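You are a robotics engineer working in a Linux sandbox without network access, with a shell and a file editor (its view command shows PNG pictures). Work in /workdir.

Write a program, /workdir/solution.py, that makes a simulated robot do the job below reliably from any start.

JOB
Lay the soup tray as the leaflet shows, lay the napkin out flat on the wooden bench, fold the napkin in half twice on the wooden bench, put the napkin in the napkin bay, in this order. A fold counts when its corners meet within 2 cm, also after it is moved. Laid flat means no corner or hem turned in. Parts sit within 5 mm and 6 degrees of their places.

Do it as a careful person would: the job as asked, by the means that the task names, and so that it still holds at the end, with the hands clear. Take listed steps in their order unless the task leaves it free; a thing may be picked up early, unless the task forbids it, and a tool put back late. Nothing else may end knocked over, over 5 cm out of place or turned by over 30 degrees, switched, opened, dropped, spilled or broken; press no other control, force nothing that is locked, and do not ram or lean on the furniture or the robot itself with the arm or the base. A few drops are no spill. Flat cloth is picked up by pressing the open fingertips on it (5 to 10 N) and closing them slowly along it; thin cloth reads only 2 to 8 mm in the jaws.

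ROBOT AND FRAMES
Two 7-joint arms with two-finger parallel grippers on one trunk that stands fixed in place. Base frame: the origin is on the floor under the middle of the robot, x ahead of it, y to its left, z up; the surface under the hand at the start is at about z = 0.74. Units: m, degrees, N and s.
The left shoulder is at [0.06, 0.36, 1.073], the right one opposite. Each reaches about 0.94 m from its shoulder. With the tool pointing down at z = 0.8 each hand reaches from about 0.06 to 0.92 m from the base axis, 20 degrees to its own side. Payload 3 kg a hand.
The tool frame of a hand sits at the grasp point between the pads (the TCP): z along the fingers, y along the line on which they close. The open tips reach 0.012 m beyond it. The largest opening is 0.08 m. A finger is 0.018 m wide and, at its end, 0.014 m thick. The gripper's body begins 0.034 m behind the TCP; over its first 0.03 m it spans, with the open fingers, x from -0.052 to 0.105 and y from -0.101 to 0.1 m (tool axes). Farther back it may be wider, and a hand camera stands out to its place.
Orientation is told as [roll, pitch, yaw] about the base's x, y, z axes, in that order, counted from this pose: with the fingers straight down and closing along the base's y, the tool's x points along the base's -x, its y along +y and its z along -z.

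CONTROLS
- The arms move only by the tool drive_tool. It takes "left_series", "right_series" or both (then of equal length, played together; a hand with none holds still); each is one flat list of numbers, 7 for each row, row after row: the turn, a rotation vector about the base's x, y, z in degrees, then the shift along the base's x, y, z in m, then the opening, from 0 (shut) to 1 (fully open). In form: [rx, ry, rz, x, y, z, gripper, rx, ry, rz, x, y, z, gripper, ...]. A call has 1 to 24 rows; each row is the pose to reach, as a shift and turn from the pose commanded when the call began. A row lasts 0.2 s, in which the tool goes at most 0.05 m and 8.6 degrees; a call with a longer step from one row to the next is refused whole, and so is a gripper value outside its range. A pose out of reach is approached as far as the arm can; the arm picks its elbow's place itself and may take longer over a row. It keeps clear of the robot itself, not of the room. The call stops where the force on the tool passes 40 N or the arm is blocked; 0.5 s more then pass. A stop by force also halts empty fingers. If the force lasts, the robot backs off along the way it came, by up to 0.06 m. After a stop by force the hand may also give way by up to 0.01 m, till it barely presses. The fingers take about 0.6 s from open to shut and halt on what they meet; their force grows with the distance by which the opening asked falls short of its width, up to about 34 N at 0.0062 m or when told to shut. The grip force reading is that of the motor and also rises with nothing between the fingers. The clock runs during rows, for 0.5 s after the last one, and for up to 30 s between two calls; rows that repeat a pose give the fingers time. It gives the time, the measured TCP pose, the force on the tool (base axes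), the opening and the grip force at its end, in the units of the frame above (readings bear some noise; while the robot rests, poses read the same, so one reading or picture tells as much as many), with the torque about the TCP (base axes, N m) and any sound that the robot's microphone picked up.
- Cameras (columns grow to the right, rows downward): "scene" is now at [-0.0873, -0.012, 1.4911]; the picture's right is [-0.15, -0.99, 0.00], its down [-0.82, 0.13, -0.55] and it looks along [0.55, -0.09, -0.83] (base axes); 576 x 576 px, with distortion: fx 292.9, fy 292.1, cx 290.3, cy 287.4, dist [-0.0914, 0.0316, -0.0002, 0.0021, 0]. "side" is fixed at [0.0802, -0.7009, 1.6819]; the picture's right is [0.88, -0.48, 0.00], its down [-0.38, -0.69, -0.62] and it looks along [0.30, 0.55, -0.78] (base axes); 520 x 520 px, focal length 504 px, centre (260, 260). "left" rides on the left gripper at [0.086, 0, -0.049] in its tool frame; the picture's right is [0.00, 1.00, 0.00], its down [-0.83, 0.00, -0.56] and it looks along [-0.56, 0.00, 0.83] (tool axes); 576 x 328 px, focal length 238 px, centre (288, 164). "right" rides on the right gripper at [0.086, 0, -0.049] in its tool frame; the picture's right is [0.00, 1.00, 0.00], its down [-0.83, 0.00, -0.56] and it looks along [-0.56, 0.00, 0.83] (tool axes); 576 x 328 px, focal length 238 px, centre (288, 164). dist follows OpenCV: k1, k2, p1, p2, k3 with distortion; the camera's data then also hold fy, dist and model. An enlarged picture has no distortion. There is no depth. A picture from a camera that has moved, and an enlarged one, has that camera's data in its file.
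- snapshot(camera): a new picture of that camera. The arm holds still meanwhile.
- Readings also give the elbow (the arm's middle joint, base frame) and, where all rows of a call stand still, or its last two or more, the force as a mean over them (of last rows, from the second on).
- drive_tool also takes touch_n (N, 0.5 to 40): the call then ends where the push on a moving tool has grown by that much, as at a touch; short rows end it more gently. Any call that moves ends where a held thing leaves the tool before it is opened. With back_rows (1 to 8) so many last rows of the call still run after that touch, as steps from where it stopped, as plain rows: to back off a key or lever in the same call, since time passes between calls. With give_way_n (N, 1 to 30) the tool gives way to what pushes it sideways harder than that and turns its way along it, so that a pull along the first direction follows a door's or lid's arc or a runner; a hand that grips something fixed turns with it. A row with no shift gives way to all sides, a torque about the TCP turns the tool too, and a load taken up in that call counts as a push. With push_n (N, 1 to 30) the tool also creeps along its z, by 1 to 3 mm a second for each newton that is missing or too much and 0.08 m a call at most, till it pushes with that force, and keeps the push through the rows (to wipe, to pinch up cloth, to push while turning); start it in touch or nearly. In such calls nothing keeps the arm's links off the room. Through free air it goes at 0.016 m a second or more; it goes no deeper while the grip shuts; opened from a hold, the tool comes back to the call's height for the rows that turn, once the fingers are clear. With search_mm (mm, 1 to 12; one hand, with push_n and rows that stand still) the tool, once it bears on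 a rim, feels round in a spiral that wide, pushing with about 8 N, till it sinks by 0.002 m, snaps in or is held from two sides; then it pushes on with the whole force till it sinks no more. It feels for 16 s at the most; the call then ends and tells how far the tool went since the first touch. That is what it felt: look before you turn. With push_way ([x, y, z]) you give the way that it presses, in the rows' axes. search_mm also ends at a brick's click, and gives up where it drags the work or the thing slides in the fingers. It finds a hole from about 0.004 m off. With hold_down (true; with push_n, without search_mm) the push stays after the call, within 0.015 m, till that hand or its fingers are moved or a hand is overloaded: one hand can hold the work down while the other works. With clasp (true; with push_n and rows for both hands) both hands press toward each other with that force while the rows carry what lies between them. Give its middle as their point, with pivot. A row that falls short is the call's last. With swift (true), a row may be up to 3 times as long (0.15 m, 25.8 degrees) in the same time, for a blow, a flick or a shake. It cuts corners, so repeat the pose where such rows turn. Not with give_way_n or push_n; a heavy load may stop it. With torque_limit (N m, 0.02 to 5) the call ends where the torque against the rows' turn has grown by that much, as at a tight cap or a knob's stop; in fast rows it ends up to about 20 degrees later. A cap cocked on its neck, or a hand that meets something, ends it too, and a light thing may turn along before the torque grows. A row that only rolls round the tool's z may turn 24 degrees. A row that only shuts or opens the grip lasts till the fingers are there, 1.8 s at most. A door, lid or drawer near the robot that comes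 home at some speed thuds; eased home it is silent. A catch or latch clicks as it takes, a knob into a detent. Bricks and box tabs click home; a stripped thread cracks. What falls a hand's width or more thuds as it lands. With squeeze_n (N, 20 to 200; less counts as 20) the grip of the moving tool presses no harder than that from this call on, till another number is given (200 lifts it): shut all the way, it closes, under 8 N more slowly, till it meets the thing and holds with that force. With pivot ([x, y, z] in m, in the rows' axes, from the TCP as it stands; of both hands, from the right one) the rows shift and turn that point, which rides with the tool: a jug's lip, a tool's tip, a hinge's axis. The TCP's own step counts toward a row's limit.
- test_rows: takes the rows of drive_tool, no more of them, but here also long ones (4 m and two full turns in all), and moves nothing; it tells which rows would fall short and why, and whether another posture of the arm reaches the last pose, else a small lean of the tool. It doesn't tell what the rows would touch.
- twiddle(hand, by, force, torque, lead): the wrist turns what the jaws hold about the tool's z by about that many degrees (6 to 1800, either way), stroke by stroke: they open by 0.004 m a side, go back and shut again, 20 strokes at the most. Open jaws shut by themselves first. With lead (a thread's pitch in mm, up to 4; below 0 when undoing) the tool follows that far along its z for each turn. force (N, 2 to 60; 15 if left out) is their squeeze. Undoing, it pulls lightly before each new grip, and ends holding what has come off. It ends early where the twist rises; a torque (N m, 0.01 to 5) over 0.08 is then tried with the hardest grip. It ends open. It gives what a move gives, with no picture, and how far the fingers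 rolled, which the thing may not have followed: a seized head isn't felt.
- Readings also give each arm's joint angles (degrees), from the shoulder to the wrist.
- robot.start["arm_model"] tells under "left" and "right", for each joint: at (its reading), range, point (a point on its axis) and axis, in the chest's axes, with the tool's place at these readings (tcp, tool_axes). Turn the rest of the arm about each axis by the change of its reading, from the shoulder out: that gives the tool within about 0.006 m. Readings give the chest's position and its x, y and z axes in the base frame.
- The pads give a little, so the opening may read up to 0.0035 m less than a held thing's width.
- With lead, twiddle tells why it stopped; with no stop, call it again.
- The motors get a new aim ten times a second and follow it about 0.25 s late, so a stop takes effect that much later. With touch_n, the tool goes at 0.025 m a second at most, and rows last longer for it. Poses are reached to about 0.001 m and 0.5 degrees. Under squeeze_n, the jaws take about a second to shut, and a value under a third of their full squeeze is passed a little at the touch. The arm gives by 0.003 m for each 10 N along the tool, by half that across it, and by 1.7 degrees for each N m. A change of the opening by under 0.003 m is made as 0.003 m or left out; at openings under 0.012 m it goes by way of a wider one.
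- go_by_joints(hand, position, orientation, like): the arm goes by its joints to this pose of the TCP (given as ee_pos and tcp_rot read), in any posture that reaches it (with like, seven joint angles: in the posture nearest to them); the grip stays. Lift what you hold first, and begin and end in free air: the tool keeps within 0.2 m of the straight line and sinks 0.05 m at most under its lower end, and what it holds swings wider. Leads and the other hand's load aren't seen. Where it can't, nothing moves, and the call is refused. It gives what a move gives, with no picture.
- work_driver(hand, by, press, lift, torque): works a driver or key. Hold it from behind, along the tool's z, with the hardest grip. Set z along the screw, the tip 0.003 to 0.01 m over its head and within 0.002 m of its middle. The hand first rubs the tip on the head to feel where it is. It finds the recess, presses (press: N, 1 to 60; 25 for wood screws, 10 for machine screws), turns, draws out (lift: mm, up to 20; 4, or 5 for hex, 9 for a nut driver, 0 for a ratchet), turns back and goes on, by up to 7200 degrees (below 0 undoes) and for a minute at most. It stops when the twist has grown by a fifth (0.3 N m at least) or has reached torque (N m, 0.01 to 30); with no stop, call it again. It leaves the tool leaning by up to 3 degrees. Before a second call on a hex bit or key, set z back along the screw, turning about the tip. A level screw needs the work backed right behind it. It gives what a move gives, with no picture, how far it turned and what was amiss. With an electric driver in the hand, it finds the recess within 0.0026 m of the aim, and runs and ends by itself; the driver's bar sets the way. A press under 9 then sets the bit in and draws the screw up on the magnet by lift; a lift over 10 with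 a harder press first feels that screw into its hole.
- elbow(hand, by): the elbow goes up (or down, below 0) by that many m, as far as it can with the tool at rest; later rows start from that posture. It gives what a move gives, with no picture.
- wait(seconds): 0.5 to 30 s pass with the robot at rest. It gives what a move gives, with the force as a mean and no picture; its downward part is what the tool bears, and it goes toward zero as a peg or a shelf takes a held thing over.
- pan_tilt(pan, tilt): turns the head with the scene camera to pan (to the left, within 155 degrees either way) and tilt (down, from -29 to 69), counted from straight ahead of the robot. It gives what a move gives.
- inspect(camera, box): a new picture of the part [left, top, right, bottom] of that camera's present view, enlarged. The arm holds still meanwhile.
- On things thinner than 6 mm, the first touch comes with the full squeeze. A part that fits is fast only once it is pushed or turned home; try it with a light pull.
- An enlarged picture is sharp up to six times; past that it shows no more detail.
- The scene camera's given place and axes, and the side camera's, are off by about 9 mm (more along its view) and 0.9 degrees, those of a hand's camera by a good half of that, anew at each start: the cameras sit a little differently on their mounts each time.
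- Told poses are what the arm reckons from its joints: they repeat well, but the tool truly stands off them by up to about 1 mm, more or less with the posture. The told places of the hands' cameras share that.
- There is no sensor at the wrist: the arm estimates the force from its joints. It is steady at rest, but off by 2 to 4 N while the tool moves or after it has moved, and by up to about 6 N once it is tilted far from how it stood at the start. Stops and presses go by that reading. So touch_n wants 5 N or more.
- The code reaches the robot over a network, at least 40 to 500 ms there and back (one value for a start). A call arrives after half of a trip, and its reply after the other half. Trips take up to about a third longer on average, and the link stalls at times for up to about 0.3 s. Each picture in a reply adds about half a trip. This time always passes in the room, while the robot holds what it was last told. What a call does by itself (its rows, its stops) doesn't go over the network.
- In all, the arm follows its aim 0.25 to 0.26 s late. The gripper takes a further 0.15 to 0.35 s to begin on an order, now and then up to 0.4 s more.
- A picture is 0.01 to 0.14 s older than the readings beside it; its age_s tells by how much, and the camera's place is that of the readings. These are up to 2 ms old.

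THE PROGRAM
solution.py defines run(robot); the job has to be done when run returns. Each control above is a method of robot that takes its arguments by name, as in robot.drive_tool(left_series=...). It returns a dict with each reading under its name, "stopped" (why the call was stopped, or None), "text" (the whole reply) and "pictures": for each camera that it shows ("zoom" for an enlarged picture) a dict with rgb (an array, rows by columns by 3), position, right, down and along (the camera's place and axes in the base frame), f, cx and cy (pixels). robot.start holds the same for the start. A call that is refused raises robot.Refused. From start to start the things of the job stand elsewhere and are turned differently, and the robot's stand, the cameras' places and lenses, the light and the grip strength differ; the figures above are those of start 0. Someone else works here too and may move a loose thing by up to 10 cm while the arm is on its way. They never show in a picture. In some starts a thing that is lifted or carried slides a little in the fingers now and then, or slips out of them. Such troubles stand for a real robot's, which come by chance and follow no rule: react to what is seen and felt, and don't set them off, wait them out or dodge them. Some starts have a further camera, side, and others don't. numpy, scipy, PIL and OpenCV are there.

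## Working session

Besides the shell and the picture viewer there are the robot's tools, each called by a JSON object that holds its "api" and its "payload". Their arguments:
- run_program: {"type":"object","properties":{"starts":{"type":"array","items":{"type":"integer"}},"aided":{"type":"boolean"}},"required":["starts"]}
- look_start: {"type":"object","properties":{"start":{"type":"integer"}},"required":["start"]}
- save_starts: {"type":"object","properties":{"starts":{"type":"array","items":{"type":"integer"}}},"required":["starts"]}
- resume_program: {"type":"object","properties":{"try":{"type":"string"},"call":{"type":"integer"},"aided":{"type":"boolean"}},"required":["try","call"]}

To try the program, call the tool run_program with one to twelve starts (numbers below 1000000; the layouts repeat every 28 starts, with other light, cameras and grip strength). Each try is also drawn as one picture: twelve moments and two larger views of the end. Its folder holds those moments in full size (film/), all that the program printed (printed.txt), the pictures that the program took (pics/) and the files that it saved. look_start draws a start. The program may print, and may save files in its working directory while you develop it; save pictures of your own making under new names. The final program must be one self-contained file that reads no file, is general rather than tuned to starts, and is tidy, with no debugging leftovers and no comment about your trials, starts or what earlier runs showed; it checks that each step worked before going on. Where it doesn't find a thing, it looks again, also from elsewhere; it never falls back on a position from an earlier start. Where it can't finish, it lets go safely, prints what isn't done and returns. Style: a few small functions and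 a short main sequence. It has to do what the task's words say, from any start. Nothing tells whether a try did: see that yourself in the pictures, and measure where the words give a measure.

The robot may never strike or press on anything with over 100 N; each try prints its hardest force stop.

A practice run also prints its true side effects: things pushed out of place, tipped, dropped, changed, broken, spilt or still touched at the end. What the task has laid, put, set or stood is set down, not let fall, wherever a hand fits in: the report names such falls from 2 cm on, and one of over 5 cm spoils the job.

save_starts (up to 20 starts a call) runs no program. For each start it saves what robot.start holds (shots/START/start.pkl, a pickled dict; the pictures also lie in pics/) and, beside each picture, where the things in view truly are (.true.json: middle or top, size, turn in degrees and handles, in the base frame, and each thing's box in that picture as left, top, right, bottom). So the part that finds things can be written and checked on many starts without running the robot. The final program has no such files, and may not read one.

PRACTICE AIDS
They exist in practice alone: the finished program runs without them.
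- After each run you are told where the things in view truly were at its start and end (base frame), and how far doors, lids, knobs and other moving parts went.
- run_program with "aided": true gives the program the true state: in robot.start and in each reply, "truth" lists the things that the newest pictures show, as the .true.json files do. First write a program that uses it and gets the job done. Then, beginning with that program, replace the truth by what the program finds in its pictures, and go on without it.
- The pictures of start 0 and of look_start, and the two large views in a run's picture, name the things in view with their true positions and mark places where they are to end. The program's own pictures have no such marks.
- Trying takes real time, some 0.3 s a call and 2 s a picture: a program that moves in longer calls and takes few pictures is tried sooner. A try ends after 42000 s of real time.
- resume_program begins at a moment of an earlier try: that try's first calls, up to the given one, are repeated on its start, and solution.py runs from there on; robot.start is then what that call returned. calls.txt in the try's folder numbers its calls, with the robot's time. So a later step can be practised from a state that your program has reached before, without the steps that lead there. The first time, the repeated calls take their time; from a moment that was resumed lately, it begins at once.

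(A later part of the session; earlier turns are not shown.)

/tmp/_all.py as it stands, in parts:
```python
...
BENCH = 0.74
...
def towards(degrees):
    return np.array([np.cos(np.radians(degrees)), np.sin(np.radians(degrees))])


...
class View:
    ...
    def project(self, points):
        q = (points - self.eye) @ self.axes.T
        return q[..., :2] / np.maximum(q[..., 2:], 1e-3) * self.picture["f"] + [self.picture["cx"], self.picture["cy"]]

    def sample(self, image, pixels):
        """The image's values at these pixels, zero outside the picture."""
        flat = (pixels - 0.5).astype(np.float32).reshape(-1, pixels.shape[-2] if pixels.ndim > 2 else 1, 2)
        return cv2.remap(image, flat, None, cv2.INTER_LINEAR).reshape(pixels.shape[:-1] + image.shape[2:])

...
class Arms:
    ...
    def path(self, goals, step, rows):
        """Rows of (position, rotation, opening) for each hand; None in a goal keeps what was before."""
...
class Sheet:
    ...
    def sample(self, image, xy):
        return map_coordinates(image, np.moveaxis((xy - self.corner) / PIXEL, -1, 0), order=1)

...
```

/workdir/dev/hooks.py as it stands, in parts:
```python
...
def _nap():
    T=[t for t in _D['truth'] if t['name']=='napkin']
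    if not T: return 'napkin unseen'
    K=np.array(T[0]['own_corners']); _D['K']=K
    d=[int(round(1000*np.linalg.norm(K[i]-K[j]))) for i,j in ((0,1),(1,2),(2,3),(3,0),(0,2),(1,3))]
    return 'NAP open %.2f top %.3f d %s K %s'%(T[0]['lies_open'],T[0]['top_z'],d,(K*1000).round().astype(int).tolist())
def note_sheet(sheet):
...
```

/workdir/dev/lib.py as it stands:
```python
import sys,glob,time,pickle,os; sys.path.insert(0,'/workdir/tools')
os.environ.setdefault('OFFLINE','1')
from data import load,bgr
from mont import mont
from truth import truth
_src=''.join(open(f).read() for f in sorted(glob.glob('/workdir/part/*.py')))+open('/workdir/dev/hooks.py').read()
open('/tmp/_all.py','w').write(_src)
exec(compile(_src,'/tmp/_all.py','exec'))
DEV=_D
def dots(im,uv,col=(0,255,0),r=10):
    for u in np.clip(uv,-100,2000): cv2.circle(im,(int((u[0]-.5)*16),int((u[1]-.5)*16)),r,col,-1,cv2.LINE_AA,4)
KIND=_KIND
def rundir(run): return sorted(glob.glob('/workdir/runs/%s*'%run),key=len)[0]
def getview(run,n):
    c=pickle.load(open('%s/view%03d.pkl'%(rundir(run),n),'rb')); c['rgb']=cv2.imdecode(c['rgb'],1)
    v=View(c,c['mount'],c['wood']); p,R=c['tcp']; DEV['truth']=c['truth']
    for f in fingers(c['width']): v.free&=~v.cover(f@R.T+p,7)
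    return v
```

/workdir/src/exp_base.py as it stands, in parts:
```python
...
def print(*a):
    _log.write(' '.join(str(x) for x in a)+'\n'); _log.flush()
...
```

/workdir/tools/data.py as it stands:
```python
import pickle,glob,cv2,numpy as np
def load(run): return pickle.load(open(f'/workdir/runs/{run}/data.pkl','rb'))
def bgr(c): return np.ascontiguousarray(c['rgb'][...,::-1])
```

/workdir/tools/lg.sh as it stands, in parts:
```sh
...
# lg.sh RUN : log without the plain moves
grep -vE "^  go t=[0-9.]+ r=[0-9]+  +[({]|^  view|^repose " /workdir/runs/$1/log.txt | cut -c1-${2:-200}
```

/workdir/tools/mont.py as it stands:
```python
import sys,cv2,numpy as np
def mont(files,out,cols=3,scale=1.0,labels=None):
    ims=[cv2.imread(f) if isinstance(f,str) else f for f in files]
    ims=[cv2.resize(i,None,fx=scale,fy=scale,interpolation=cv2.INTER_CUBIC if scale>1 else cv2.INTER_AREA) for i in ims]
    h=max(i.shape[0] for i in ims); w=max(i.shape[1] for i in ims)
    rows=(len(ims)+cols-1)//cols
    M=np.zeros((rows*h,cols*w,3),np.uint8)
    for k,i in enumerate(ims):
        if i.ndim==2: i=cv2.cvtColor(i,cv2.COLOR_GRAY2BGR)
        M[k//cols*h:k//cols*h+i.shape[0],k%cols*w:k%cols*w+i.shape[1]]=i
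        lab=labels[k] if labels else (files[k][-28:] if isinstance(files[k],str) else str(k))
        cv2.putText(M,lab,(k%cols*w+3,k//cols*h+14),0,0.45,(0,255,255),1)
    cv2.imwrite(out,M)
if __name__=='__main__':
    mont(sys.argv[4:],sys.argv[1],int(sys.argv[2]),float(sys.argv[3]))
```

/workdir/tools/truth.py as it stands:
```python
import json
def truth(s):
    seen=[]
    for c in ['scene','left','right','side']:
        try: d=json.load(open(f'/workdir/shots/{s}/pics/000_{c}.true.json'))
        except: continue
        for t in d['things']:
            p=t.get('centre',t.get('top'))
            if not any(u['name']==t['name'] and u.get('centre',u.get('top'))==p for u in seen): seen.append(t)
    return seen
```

```bash
cd /workdir; for s in 46 44; do n=$(grep -n '^STAGE 2' runs/101_start$s/log.txt | head -1 | cut -d: -f1); m=$(awk -v n=$n 'NR>n && /^TROUBLE/ {print NR; exit}' runs/101_start$s/log.txt); echo == $s; grep '^edges' runs/101_start$s/log.txt; sed -n "$n,$((m+7))p" runs/101_start$s/log.txt | grep -v '^  view\|^repose\|push_n' | sed -E 's/the commanded pose now lies.*tool got//; s/the commanded pose is now the measured one//; s/NAP open/o/; s/ d \[[^]]*\]//; s/ r=[0-9]+//' | cut -c1-230; done
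```

```text
== 46
edges 0.23 0.5921
STAGE 2 t=440 o 0.27 top 0.773 K [[620, 319, 752], [610, 315, 745], [637, 310, 745], [634, 312, 741]]
edge -0.2055 89.81 [0.6352 0.3098 0.6397 0.4633 0.4852 0.4628 0.488 0.3094]
  go t=442.8   (l [0.5676 0.3874 0.91] [0.4 0.1 -44.8] err 1.1 [0.9 -0.7 -0.5] 0.05 0)
  go t=445.9   (l [0.567 0.3852 0.7661] [0.2 -0.1 -45.1] err 1.2 [0.5 0.7 0.7] 0.05 0.1)
  go t=456.6   (l [0.5669 0.5478 0.9269] [0.2 0 45] err 3.4 [-0.8 -0.4 -0.6] 0.05 0)
  go t=458.8   (l [0.6312 0.5412 0.9174] [-0.4 32.1 -0.4] err 1.1 [-1 0 2] 0.08 0)
 sheet v38 share 0.244 whole 1 [0.5664 0.5416] o 0.25 top 0.754 K [[635, 610, 725], [641, 608, 724], [644, 608, 722], [641, 600, 721]]
  zoom 39
edge 0.02692 -0.6458 [0.6421 0.6166 0.4873 0.6214 0.4891 0.4669 0.6437 0.4694]
  go t=463.2   (l [0.4312 -0.0332 0.9958] [0.4 24 -46.4] err 0.7 [-0.8 -1 0.2] 0.08 0.1)
  local [0.431 -0.034 181.5] q 0.85  ((0.432 -0.034 0.751) -179)
  go t=467.9   (l [0.597 0.6678 0.8464] [-60.4 -0.1 0.9] err 0.6 [2 0.5 -0.9] 0.07 0)
  go t=469.9   (l [0.5969 0.5874 0.7424] [-59.8 0 0.4] err 0.5 [-0.1 1.6 -0.8] 0.07 0)
  go t=472.1   (l [0.598 0.6028 0.7498] [-60 0 0.9] err 0.8 [1.9 0.1 3.1] 0.0132 28.2)
  go t=473.3   (l [0.5979 0.6028 0.7498] [-60.1 0 0.9] err 0.1 [2 0.2 3] 0.0132 28.3)
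  face (0.0132 0.0799) o 0.26 top 0.762 K [[632, 619, 748], [638, 620, 744], [639, 620, 743], [632, 612, 731]]
TROUBLE the fingers missed the napkin
  go t=475.0   (l [0.5971 0.6203 0.9194] [-60 0 0.8] err 0.8 [1.7 1.4 -0.9] 0.0132 28.1)
kite ([0.68 0.4821] 60) 2.275
ends ((([0.6149 0.2846] 60 -1 0.09) 10.02))
ends ((([0.6649 0.2846] 60 -1 0.139) 4.084))
ends ((([0.4426 0.4346] 60 1 0.09) 10.51))
ends ((([0.4301 0.4221] 60 1 0.139) 3.094))
  go t=484.1   (l [0.63 0.3559 1.072] [0.1 33.7 0.3] err 0.9 [-0.1 1.3 2.1] 0.0796 0)
== 44
edges 0.28 0.6392
STAGE 2 t=712 o 0.27 top 0.754 K [[619, 355, 741], [615, 358, 741], [612, 356, 741], [617, 362, 748]]
edge -0.2079 90.08 [0.6175 0.3538 0.6192 0.5089 0.4682 0.5091 0.4644 0.354]
  go t=716.3   (l [0.548 0.4312 0.9114] [0.2 -0.4 -44.9] err 1.5 [-2.2 -0.6 1.1] 0.0499 0)
  go t=719.7   (l [0.5479 0.4315 0.7662] [0.2 0.1 -45.1] err 0.5 [-2.6 0.6 -0.2] 0.0499 0.1)
  go t=730.7   (l [0.5403 0.5943 0.928] [0 0.1 44.8] err 2.3 [-1.2 -0.8 0.5] 0.0499 0)
  go t=734.2   (l [0.6116 0.5881 0.917] [0.2 34 -0.1] err 0.4 [-1 -2.3 0.1] 0.08 0.1)
 sheet v60 share 0.259 whole 1 [0.5372 0.5868] o 0.27 top 0.752 K [[617, 664, 733], [614, 652, 726], [617, 649, 726], [609, 665, 742]]
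  zoom 61
edge 0.02491 0.502 [0.6163 0.662 0.4603 0.6662 0.4589 0.5153 0.615 0.5089]
  go t=739.2   (l [0.4839 -0.0803 0.9949] [-0.2 24 -46] err 0.4 [-0.8 0.1 -0.2] 0.08 0)
  local [0.4833 -0.0814 271.3] q 0.70  ((0.485 -0.08 0.751) -89)
  go t=744.4   (l [0.5704 0.716 0.8461] [-60.1 0.1 -0.3] err 2 [1.6 0.3 0.9] 0.0699 0.1)
  go t=746.5   (l [0.5721 0.6331 0.7433] [-59.7 -0.1 -0.4] err 2 [-0.5 0.7 0.1] 0.0699 0.1)
  go t=748.0 stopped in row 5 (left hand): the force on the tool passed its limit at 51 N (the readings are from after the stop);   (l [0.5719 0.6393 0.7363] [-59.5 0.1 -0.3] err 17 [2 5.1 -2] 0.0452 0.6)
  go t=754.1   (l [0.5717 0.6413 0.7329] [-59.4 0.2 -0.6] err 3.9 [6.2 10.1 -21.9] 0.0373 19.9)
  face (0.0373 0.08) o 0.27 top 0.752 K [[617, 667, 737], [614, 655, 728], [616, 652, 727], [609, 667, 748]]
TROUBLE the fingers missed the napkin
  go t=755.4 stopped in row 2 (left hand): the force on the tool passed its limit at 47 N (the readings are from after the stop);   (l [0.5713 0.6398 0.7359] [-59.2 0.2 -0.5] err 185.2 [-0.3 1.7 -0.3] 0.0475 0.1)
kite ([0.65 0.4392] 60) 0.9046
ends ((([0.6327 0.2931] 80 -1 0.09) 7.141))
ends ((([0.6649 0.2692] 60 -1 0.139) 3.828))
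ends ((([0.4551 0.4192] 60 1 0.09) 10.39))
ends ((([0.4301 0.3942] 60 1 0.139) 3.008))
  go t=761.3 stopped in row 2 (left hand): the force on the tool passed its limit at 58 N (the readings are from after the stop);   (l [0.5702 0.6403 0.7338] [-58.6 0 -0.1] err 472.8 [0.1 -1.2 -0.7] 0.0407 1.7)
```

```bash
cd /workdir; python - <<'E'
import re,glob,numpy as np
for d in sorted(glob.glob('runs/101_start*')+glob.glob('runs/095_start*')):
    L=open(d+'/log.txt').read().splitlines(); left=None; K=None; row=[]
    for i,l in enumerate(L):
        if l.startswith('edges'): left=round(float(l.split()[2])/.05+.2)*.05-.01
        if ' K [' in l and l.startswith(' sheet'): K=np.array(eval(re.search(r' K (\[.*\])',l)[1])); sh=float(l.split()[3])
        if l.startswith('  face'):
            k=K[K[:,1]>left*1000-10]; w=float(re.search(r'\((\S+)',l)[1])
            row.append('%s w%.1f '%('strip' if sh>.4 else 'quart',1000*w)+','.join('%d/%d'%(q[1]-1000*left,q[2]-740) for q in k))
    if row: print(d[5:],' | '.join(row))
E
n=$(grep -n '^STAGE 0' runs/101_start32/log.txt | head -1 | cut -d: -f1); sed -n "$((n-3)),\$p" runs/101_start32/log.txt | grep -v '^  view\|^repose\|^  go' | sed -E 's/NAP open/o/; s/ d \[[^]]*\]//' | cut -c1-200
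```

```text
095_start24 strip w2.7 22/-20,22/-3 | quart w3.3 23/-1,16/-7,17/-7,19/-6 | strip w2.4 24/-5,17/-12 | quart w3.3 18/-12,25/-8,22/-7,25/12
095_start25 strip w10.4 15/-22,22/-12 | quart w3.7 24/-1,10/-3,18/-17,10/-18
095_start26 strip w2.0 22/-9,23/-5 | quart w3.1 21/6,17/-3,24/-5,19/-10
095_start27 strip w2.3 20/-13,23/-9 | quart w3.2 24/-3,23/-4,21/-4,2/-11
095_start32 strip w2.2 19/-16,19/-9 | quart w3.4 22/-7,19/-12,22/-15,5/-18 | strip w2.2 18/-20,24/-6 | quart w3.2 26/2,21/-11,21/-12,4/-14
095_start41 strip w2.4 22/4,16/3 | quart w3.6 24/3,25/-8,21/-18,11/14
095_start46 strip w2.2 20/-16,19/-13 | quart w3.1 24/0,15/-12,18/-10,23/1
095_start49 strip w2.3 18/-7,21/-10 | quart w3.2 22/-8,19/3,27/3,16/-15
095_start51 strip w2.3 19/-17,21/-16 | quart w3.3 22/-9,24/-11,18/-18,17/-18 | strip w2.3 21/-15,15/-20 | quart w3.3 24/-5,27/3,12/-13,13/-14 | strip w2.3 25/-13,27/1 | quart w3.3 23/-5,23/-6,20/1,0/3
101_start32 strip w2.4 21/-14,20/-4 | quart w3.6 19/5,19/-14,19/-9,-9/7
101_start35 strip w10.6 19/-22,20/-15 | quart w3.1 23/-14,22/-15,27/-8,23/-13
101_start40 strip w2.3 22/-9,14/5 | quart w3.5 19/-3,17/-12,18/9,14/-1
101_start43 strip w2.3 12/-17,11/-16 | quart w3.1 19/-13,22/-8,24/4,27/1
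101_start44 strip w2.3 25/-6,21/-6 | quart w37.3 24/-7,12/-14,9/-14,25/2
101_start46 strip w8.5 22/-12,21/-9 | quart w13.2 19/-15,17/-16,17/-18,9/-19
101_start48 strip w2.2 22/-1,21/-9 | quart w3.3 17/-9,4/1,24/7,11/-15
 sheet v44 share 0.996 whole 1 [0.5206 0.3571] o 0.98 top 0.749 K [[468, 563, 741], [316, 306, 743], [566, 152, 742], [726, 407, 744]]
flat? 0.996 [0.3 0.3064 0.2995 0.2913] [0.0039 0.0039 0.0088 0.0036] 0.9493 0.5282 0.00484
STAGE 0 t=1273 o 0.98 top 0.749 K [[468, 563, 741], [316, 306, 743], [566, 152, 742], [726, 407, 744]]
fold 1 ([0.4853 0.3763] 58.64 1 0.1388) 0 ([0.51 0.3016] 90 1 0.1388) 2.567 last ([0.6458 0.2818] 60 -1 0.1273)
  pinched (0.002 0.002) o 0.87 top 0.756 K [[489, 556, 741], [330, 299, 743], [549, 159, 741], [711, 417, 744]]
  hang (0.002 0.002) o 0.14 top 0.914 K [[736, 455, 768], [729, 156, 764], [748, 150, 772], [762, 447, 777]]
  draped (0.002 0.002) o 0.46 top 0.786 K [[634, 455, 743], [637, 154, 741], [634, 149, 743], [638, 450, 751]]
  open (0.046 0.046) o 0.50 top 0.752 K [[634, 455, 743], [637, 154, 741], [634, 149, 743], [638, 450, 750]]
 sheet v45 share 0.513 whole 1 [0.564 0.3031] o 0.50 top 0.752 K [[634, 455, 743], [637, 154, 741], [634, 149, 743], [638, 450, 750]]
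  zoom 46
strip [0.3018 0.1542 0.3057 0.1488] 0.5127
STAGE 1 t=1324 o 0.50 top 0.752 K [[634, 455, 743], [637, 154, 741], [634, 149, 743], [638, 450, 750]]
edge -0.1383 0.2436 [0.6389 0.4517 0.4902 0.455 0.4889 0.1493 0.6377 0.1498]
 sheet v47 share 0.496 whole 1 [0.5642 0.4593] o 0.50 top 0.749 K [[634, 612, 726], [636, 314, 741], [633, 309, 743], [639, 611, 736]]
  zoom 48
edge 0.02147 0.6108 [0.6373 0.6114 0.493 0.6147 0.4898 0.309 0.6341 0.3096]
  face (0.0024 0.08) o 0.50 top 0.756 K [[632, 618, 745], [636, 314, 741], [633, 309, 743], [638, 612, 753]]
arc 0
  turned (0.0022 0.08) o 0.24 top 0.795 K [[619, 309, 773], [636, 314, 741], [633, 309, 743], [597, 338, 748]]
  open (0.0462 0.08) o 0.24 top 0.776 K [[625, 308, 755], [636, 314, 741], [633, 309, 743], [597, 340, 746]]
 sheet v49 share 0.264 whole 1 [0.5609 0.3822] o 0.25 top 0.764 K [[629, 308, 752], [636, 314, 741], [633, 309, 744], [597, 339, 746]]
  zoom 50
quarter [0.1569 0.1568 0.1561 0.1425] 0.2642
STAGE 2 t=1370 o 0.25 top 0.764 K [[629, 308, 752], [636, 314, 741], [633, 309, 744], [597, 339, 746]]
edge -0.2093 90.66 [0.6328 0.3044 0.6404 0.4602 0.4836 0.462 0.4904 0.3061]
 sheet v51 share 0.258 whole 1 [0.5658 0.5403] o 0.25 top 0.763 K [[640, 610, 745], [636, 610, 726], [641, 610, 731], [610, 581, 747]]
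  zoom 52
edge 0.02424 -0.3717 [0.6436 0.6097 0.487 0.622 0.488 0.4652 0.6446 0.4673]
  local [0.4065 -0.0711 269.3] q 0.75  ((0.407 -0.07 0.751) -90)
  face (0.0036 0.08) o 0.25 top 0.769 K [[637, 615, 765], [633, 618, 746], [639, 615, 748], [610, 590, 742]]
bay (449.3 40) 0
  over bay (0.0036 0.08) o 0.10 top 1.045 K [[421, -93, 1045], [418, -80, 1025], [424, -83, 1028], [394, -104, 1013]]
  in bay (0.0036 0.08) o 0.21 top 0.818 K [[424, 46, 818], [420, 57, 799], [425, 55, 802], [396, 32, 788]]
  open (0.0456 0.08) o 0.23 top 0.794 K [[429, 63, 779], [414, 75, 770], [421, 73, 768], [395, 41, 764]]
 sheet v54 share 0.251 whole 1 [0.3678 -0.0061] o 0.24 top 0.783 K [[419, 73, 749], [408, 82, 747], [416, 78, 748], [394, 46, 748]]
  zoom 55
laid [0.1682 0.1531 0.1513 0.1302] 0.08834
STAGE 3 t=1427 o 0.24 top 0.783 K [[419, 73, 749], [408, 82, 747], [416, 78, 748], [394, 46, 748]]
  cornerzoom 57 o 0.24 top 0.783 K [[419, 73, 749], [408, 82, 747], [416, 78, 748], [394, 46, 748]]
DONE
```

```bash
cd /workdir; cat > dev/t57.py <<'E'
"""sequence of sheets, choices, ends"""
import sys,re
for a in sys.argv[1:]:
    r,lo=(a.split(':')+['0'])[:2]; L=open('/workdir/runs/%s/log.txt'%r).read().splitlines(); print('==',r,[l for l in L if l.startswith('edges')][0]); row=''
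    on=False
    for l in L:
        if m:=re.match(r' sheet v(\d+) share (\S+)',l):
            if 'hold' in row and on: print(row)
            on=on or float(m[2])>float(lo); row='v%s %.2f'%(m[1],float(m[2]))
        elif m:=re.match(r'choice (\S+) \(\(\[(\S+) (\S+)\] (\S+) (\S+) (\S+)\) \((.*?)\) (\S+)\) (\d+)',l):
            row+=' hold (%.2f %.2f) L%.0f s%s w%.0f c[%s] e%.1f tips%s'%(float(m[2]),float(m[3]),float(m[4]),m[5],2000*float(m[6]),m[7],float(m[8]),m[9])
        elif (m:=re.match(r'ends \(\(\(\[(\S+) (\S+)\] (\S+) (\S+) ([^ )]+)\) ([^ )]+)\)',l)) and 'hold' in row:
            row+=' -> (%.2f %.2f) L%s s%s cost %.1f'%(float(m[1]),float(m[2]),m[3],m[4],float(m[6]))
        elif l.startswith('taut'): row+=' taut+%.0f'%(2000*float(l.split()[2]))
        elif l.startswith('flat?'): row+=' F'+l.split(']')[-1]
        elif l.startswith('TROUBLE'): row+=' !'+l[8:]
E
python dev/t57.py 101_start41:0.9 101_start43:0.9 101_start25:0.85; sed -n 1,25p dev/top.py
```

```text
== 101_start41 edges 0.232 0.591
v13 0.94 hold (0.70 0.35) L75 s-1 w259 c[0] e3.6 tips4 -> (0.62 0.41) L90 s-1 cost 18.0 taut+-4
v14 0.94 hold (0.51 0.25) L3 s-1 w212 c[] e3.3 tips4 -> (0.62 0.38) L90 s-1 cost 14.1 taut+6
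v24 1.00 F 0.9671 0 0.005478 hold (0.50 0.22) L0 s-1 w236 c[0] e1.8 tips4 -> (0.62 0.38) L90 s-1 cost 21.4 taut+6
v34 0.98 F 0.8892 1 0.005331 hold (0.49 0.22) L2 s-1 w219 c[] e2.1 tips4 -> (0.62 0.35) L90 s-1 cost 14.4 taut+7
v35 0.94 hold (0.50 0.19) L2 s-1 w234 c[0] e2.5 tips3 -> (0.62 0.37) L90 s-1 cost 21.4 taut+11
v36 0.92 hold (0.50 0.23) L2 s-1 w220 c[] e1.6 tips2 -> (0.62 0.35) L90 s-1 cost 14.4 taut+3
v37 0.91 hold (0.48 0.20) L3 s-1 w229 c[180 0] e3.1 tips4 -> (0.62 0.36) L90 s-1 cost 14.4 taut+38
v38 0.94 hold (0.50 0.25) L-2 s-1 w210 c[0] e6.4 tips3 -> (0.63 0.37) L80 s-1 cost 19.5 !the napkin could not be carried
v40 0.35 hold (0.51 0.33) L92 s1 w177 c[0] e1.0 tips1 -> (0.46 0.40) L70 s1 cost 15.2 taut+10
v41 0.57 hold (0.67 0.36) L60 s-1 w190 c[] e8.9 tips1 -> (0.63 0.37) L80 s-1 cost 14.0 taut+7
v42 0.73 hold (0.63 0.34) L79 s-1 w209 c[180] e2.3 tips2 -> (0.62 0.35) L90 s-1 cost 11.4 taut+2
v43 0.73 hold (0.50 0.23) L-0 s-1 w188 c[0] e3.3 tips2 -> (0.63 0.37) L80 s-1 cost 19.2 taut+-5
v44 0.84 hold (0.63 0.36) L81 s-1 w228 c[180] e1.2 tips3 -> (0.62 0.36) L90 s-1 cost 11.4 taut+15
v45 0.85 hold (0.50 0.23) L1 s-1 w222 c[] e2.9 tips2 -> (0.62 0.36) L90 s-1 cost 14.4 taut+8
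== 101_start43 edges 0.23 0.5931
v15 0.94 hold (0.71 0.32) L67 s-1 w218 c[0] e2.2 tips4 -> (0.64 0.35) L70 s-1 cost 10.7 taut+3
v25 0.96 F 0.9543 0.7446 0.00445 hold (0.64 0.35) L68 s-1 w223 c[0] e1.0 tips3 -> (0.64 0.35) L70 s-1 cost 10.6 taut+5
v39 0.96 F 0.8081 1 0.0042 hold (0.62 0.34) L68 s-1 w267 c[0] e0.5 tips3 -> (0.65 0.38) L80 s-1 cost 7.3 taut+13
v40 0.94 hold (0.65 0.38) L78 s-1 w270 c[180 0] e1.1 tips4 -> (0.65 0.36) L80 s-1 cost 7.1 taut+4
v43 0.94 hold (0.50 0.23) L-8 s-1 w221 c[0] e7.6 tips3 -> (0.64 0.34) L70 s-1 cost 10.5 taut+9
v44 0.93 hold (0.64 0.33) L73 s-1 w242 c[180 0] e0.8 tips4 -> (0.65 0.36) L80 s-1 cost 7.2 taut+7
v45 0.90 hold (0.38 0.44) L74 s1 w281 c[0 180] e9.1 tips3 -> (0.44 0.42) L60 s1 cost 6.1 taut+10
== 101_start25 edges 0.28 0.5424
v20 0.90 hold (0.41 0.38) L84 s1 w281 c[0 180] e8.0 tips4 -> (0.45 0.37) L80 s1 cost 5.7 taut+17
v23 0.94 hold (0.57 0.21) L-8 s-1 w265 c[180 0] e9.2 tips3 -> (0.70 0.32) L80 s-1 cost 7.3 !the fingers missed the napkin
v39 0.98 F 0.9258 0.5265 0.003696 hold (0.73 0.33) L83 s-1 w271 c[180 0] e11.3 tips4 -> (0.70 0.32) L80 s-1 cost 7.3 taut+1
v55 0.99 F 0.9762 0.5524 0.00355 hold (0.52 0.20) L-7 s-1 w273 c[180 0] e4.2 tips4 -> (0.44 0.35) L70 s1 cost 6.0 taut+20
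v58 0.76 hold (0.67 0.28) L70 s-1 w240 c[0] e0.8 tips4 -> (0.62 0.37) L90 s-1 cost 12.4 taut+8
v69 0.99 F 0.9314 0.7169 0.002777 hold (0.49 0.20) L1 s-1 w228 c[0] e1.3 tips4 -> (0.62 0.36) L90 s-1 cost 12.2 taut+11
v70 0.91 hold (0.50 0.20) L6 s-1 w249 c[0] e0.9 tips3 -> (0.62 0.36) L90 s-1 cost 11.5 taut+9
v71 0.93 hold (0.49 0.22) L-5 s-1 w205 c[0] e4.0 tips3 -> (0.64 0.36) L80 s-1 cost 11.3 taut+2
"""top.py size span run:view ... : top views round the true corners' middle, with the true corners marked"""
import sys,re
_a=sys.argv; sys.argv=['x']
exec(open('/workdir/dev/lib.py').read())
size,span=int(_a[1]),float(_a[2]); ims=[]
for t in _a[3:]:
    run,n=t.split(':'); n=int(n)
    pic=pickle.load(open('/workdir/runs/%s/view%03d.pkl'%(run,n),'rb')); v=getview(run,n)
    K=np.array([x for x in pic['truth'] if x['name']=='napkin'][0]['own_corners']); mid=np.array([x for x in pic['truth'] if x['name']=='napkin'][0]['centre'][:2])
    px=span/size; c=mid-span/2
    im=ground(v,np.ascontiguousarray(v.picture['rgb']),BENCH+.002,c,(size,size),px)
    im=np.ascontiguousarray(im[::-1,::-1,::-1]).astype(np.uint8)
    for j,k in enumerate(K):
        q=size-1-((k[:2]-c)/px); cv2.circle(im,(int(q[1]),int(q[0])),3,[(0,255,255),(255,255,0),(255,0,255),(0,255,0)][j],1)
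    cv2.putText(im,t.split('start')[1],(3,14),0,0.5,(0,255,255)); ims.append(im)
n=max(1,1700//size)
while len(ims)%n and len(ims)>n: ims.append(np.zeros_like(ims[0]))
cv2.imwrite('/workdir/view/a.png',np.vstack([np.hstack(ims[i:i+n]) for i in range(0,len(ims),n)]))
```

```bash
cd /workdir; python dev/top.py 240 0.46 $(for v in 13 14 24 34 35 36 37; do echo 101_start41:$v; done) $(for v in 15 25 39 40 43 44 45; do echo 101_start43:$v; done) $(for v in 20 23 39 55 69 70 71; do echo 101_start25:$v; done)
```

```text
(no output)
```

View /workdir/view/a.png

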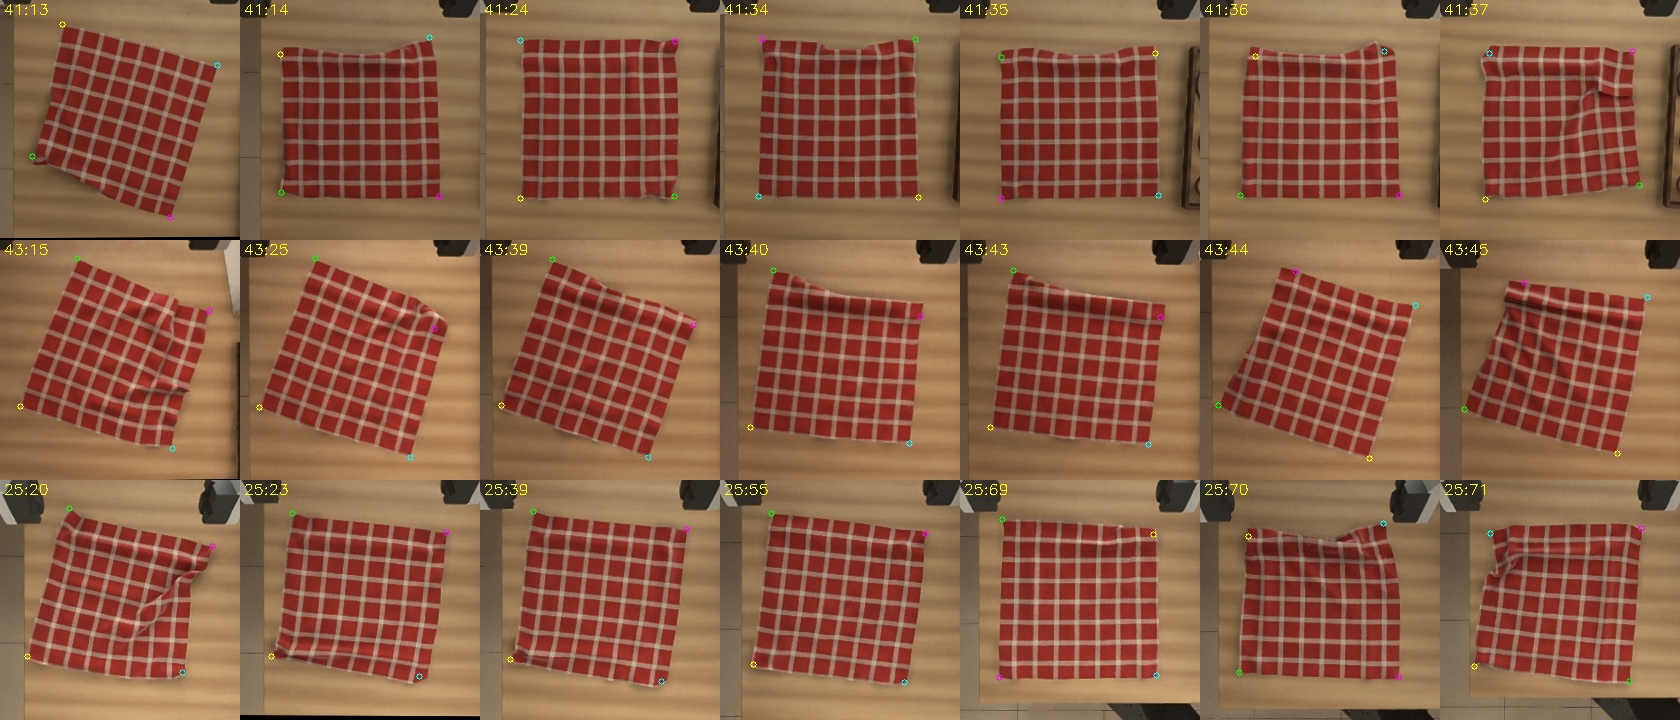

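```bash
cd /workdir; cat > dev/t58.py <<'E'
"""table of all two-hand lays"""
import sys,re,glob,numpy as np,pickle
def lays(runs):
  R=[]
  for r in runs:
    for d in sorted(glob.glob('/workdir/runs/%s_start*'%r)):
      cur=None; share=0; view=0; last=None; K=None; ph=''
      for l in open(d+'/log.txt').read().splitlines():
        if m:=re.match(r' sheet v(\d+) share (\S+)',l):
            share=float(m[2]); view=int(m[1]); k=re.search(r' K (\[.*\])',l); K=k and np.array(eval(k[1]))
            if cur is not None and 'after' not in cur: cur['after']=share; cur['v2']=view; cur['K2']=K
        elif l.startswith('by one') or l.startswith('STAGE'): last=None; cur=None
        elif m:=re.match(r'choice (\S+) \(\(\[(\S+) (\S+)\] (\S+) (\S+) (\S+)\) \((.*?)\) (\S+)\) (\d+)',l):
            cur=dict(run=d.split('/')[-1],v=view,before=share,K=K,mid=np.array([float(m[2]),float(m[3])]),line=float(m[4]),side=float(m[5]),half=float(m[6]),c=len(m[7].split()),e=float(m[8]),trouble='',over=False,rel=None); R.append(cur)
            if last is not None: cur['rel']=round(abs((cur['line']+90*cur['side']-last+180)%360-180)/90)
        elif cur is not None and 'after' not in cur:
            if m:=re.match(r'ends \(\(\(\[(\S+) (\S+)\] (\S+) (\S+) ([^ )]+)\) ([^ )]+)\)',l): cur.update(end=np.array([float(m[1]),float(m[2])]),eline=float(m[3]),eside=float(m[4]),cost=float(m[6]))
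            elif l.startswith('OVER True'): cur['over']=True
            elif l.startswith('  pinched'): cur['w']=[float(x) for x in re.search(r'\((\S+) (\S+)\)',l).groups()]
            elif l.startswith('  shaken'): cur['w2']=[float(x) for x in re.search(r'\((\S+) (\S+)\)',l).groups()]
            elif l.startswith('taut'): cur['taut']=float(l.split()[2])
            elif l.startswith('  opened'): last=cur['eline']+90*cur['eside']
            elif l.startswith('TROUBLE'): cur['trouble']=l[8:]
  return [c for c in R if 'after' in c]
def tw(a): return np.array([np.cos(np.radians(a)),np.sin(np.radians(a))])
def rleft(mid,line,side,half): return np.linalg.norm(mid+half*tw(line)-.038*tw(line+90*side)-[.06,.36])
if __name__=='__main__':
    R=lays(sys.argv[1:]); print(len(R))
    for lo,hi in ((0,.43),(.43,.45),(.45,.475),(.475,.52),(.52,.6),(.6,1)):
        S=[c for c in R if lo<=rleft(c['mid'],c['line'],c['side'],c['half'])<hi and 'w' in c]
        print('r',lo,hi,len(S),'left miss',sum(not .0006<c['w'][0]<.012 for c in S),'right miss',sum(not .0006<c['w'][1]<.012 for c in S))
    print('late lays (before>.85, no trouble): n, flat after (>=.99), mean after')
    for name,f in (('w<240',lambda c:c['half']<.12),('240-272',lambda c:.12<=c['half']<.136),('>272',lambda c:c['half']>=.136)):
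        for rel in (0,1,2,None):
          for side in (-1,1):
            S=[c for c in R if c['before']>.85 and not c['trouble'] and not c['over'] and f(c) and c['rel']==rel and c['side']==side]
            if S: print(name,'rel',rel,'side',side,len(S),sum(c['after']>=.99 for c in S),'%.3f'%np.mean([c['after'] for c in S]))
E
python dev/t58.py 089 092 095 101
```

```text
638
r 0 0.43 8 left miss 0 right miss 0
r 0.43 0.45 17 left miss 0 right miss 0
r 0.45 0.475 31 left miss 0 right miss 0
r 0.475 0.52 135 left miss 1 right miss 2
r 0.52 0.6 271 left miss 3 right miss 1
r 0.6 1 171 left miss 3 right miss 0
late lays (before>.85, no trouble): n, flat after (>=.99), mean after
w<240 rel 0 side -1 15 1 0.920
w<240 rel 1 side -1 29 1 0.891
w<240 rel 2 side -1 13 3 0.959
w<240 rel 2 side 1 10 1 0.933
240-272 rel 0 side -1 12 1 0.919
240-272 rel 0 side 1 2 0 0.982
240-272 rel 1 side -1 17 1 0.945
240-272 rel 2 side -1 18 6 0.965
240-272 rel 2 side 1 24 6 0.964
>272 rel 0 side -1 21 12 0.982
>272 rel 0 side 1 8 7 1.001
>272 rel 1 side -1 5 3 0.988
>272 rel 2 side -1 37 10 0.951
>272 rel 2 side 1 39 18 0.982
>272 rel None side -1 1 0 0.950
```

```bash
cd /workdir; cat > dev/t59.py <<'E'
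"""after-pictures of lays, held hem up: filter expr, runs"""
import sys; _a=sys.argv; sys.argv=['x']; sys.path.insert(0,'/workdir/dev')
from t58 import lays
exec(open('/workdir/dev/lib.py').read())
S=[c for c in lays(_a[2:]) if not c['trouble'] and not c['over'] and 'eline' in c and eval(_a[1])]; print(len(S)); ims=[]; size=200
for c in S[-40:]:
    v=getview(c['run'],c['v2']); way=c['eline']+90*c['eside']; mid=c['end']-.15*towards(way); g=(np.arange(size)[::-1]/size-.5)*.38
    P=mid+g[:,None,None]*towards(way)+g[None,:,None]*towards(way+90)
    im=v.sample(np.ascontiguousarray(v.picture['rgb']),v.project(np.dstack([P,np.full((size,size),BENCH)])))[...,::-1].copy()
    cv2.putText(im,'%s:%d %.2f>%.2f'%(c['run'][1:3]+'/'+c['run'].split('start')[1],c['v2'],c['before'],c['after']),(2,11),0,.4,(0,255,255))
    cv2.putText(im,'L%d s%d w%s t%d'%(c['eline'],c['eside'],','.join('%.1f'%(1000*x) for x in c.get('w2',())),2000*c.get('taut',0)),(2,size-4),0,.4,(0,255,255)); ims.append(im)
while len(ims)%8: ims.append(np.zeros_like(ims[0]))
cv2.imwrite('/workdir/view/a.png',np.vstack([np.hstack(ims[i:i+8]) for i in range(0,len(ims),8)]))
E
python dev/t59.py "c['before']>.85 and c['half']>=.136 and c['after']<.99" 092 095 101
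```

```text
21
```

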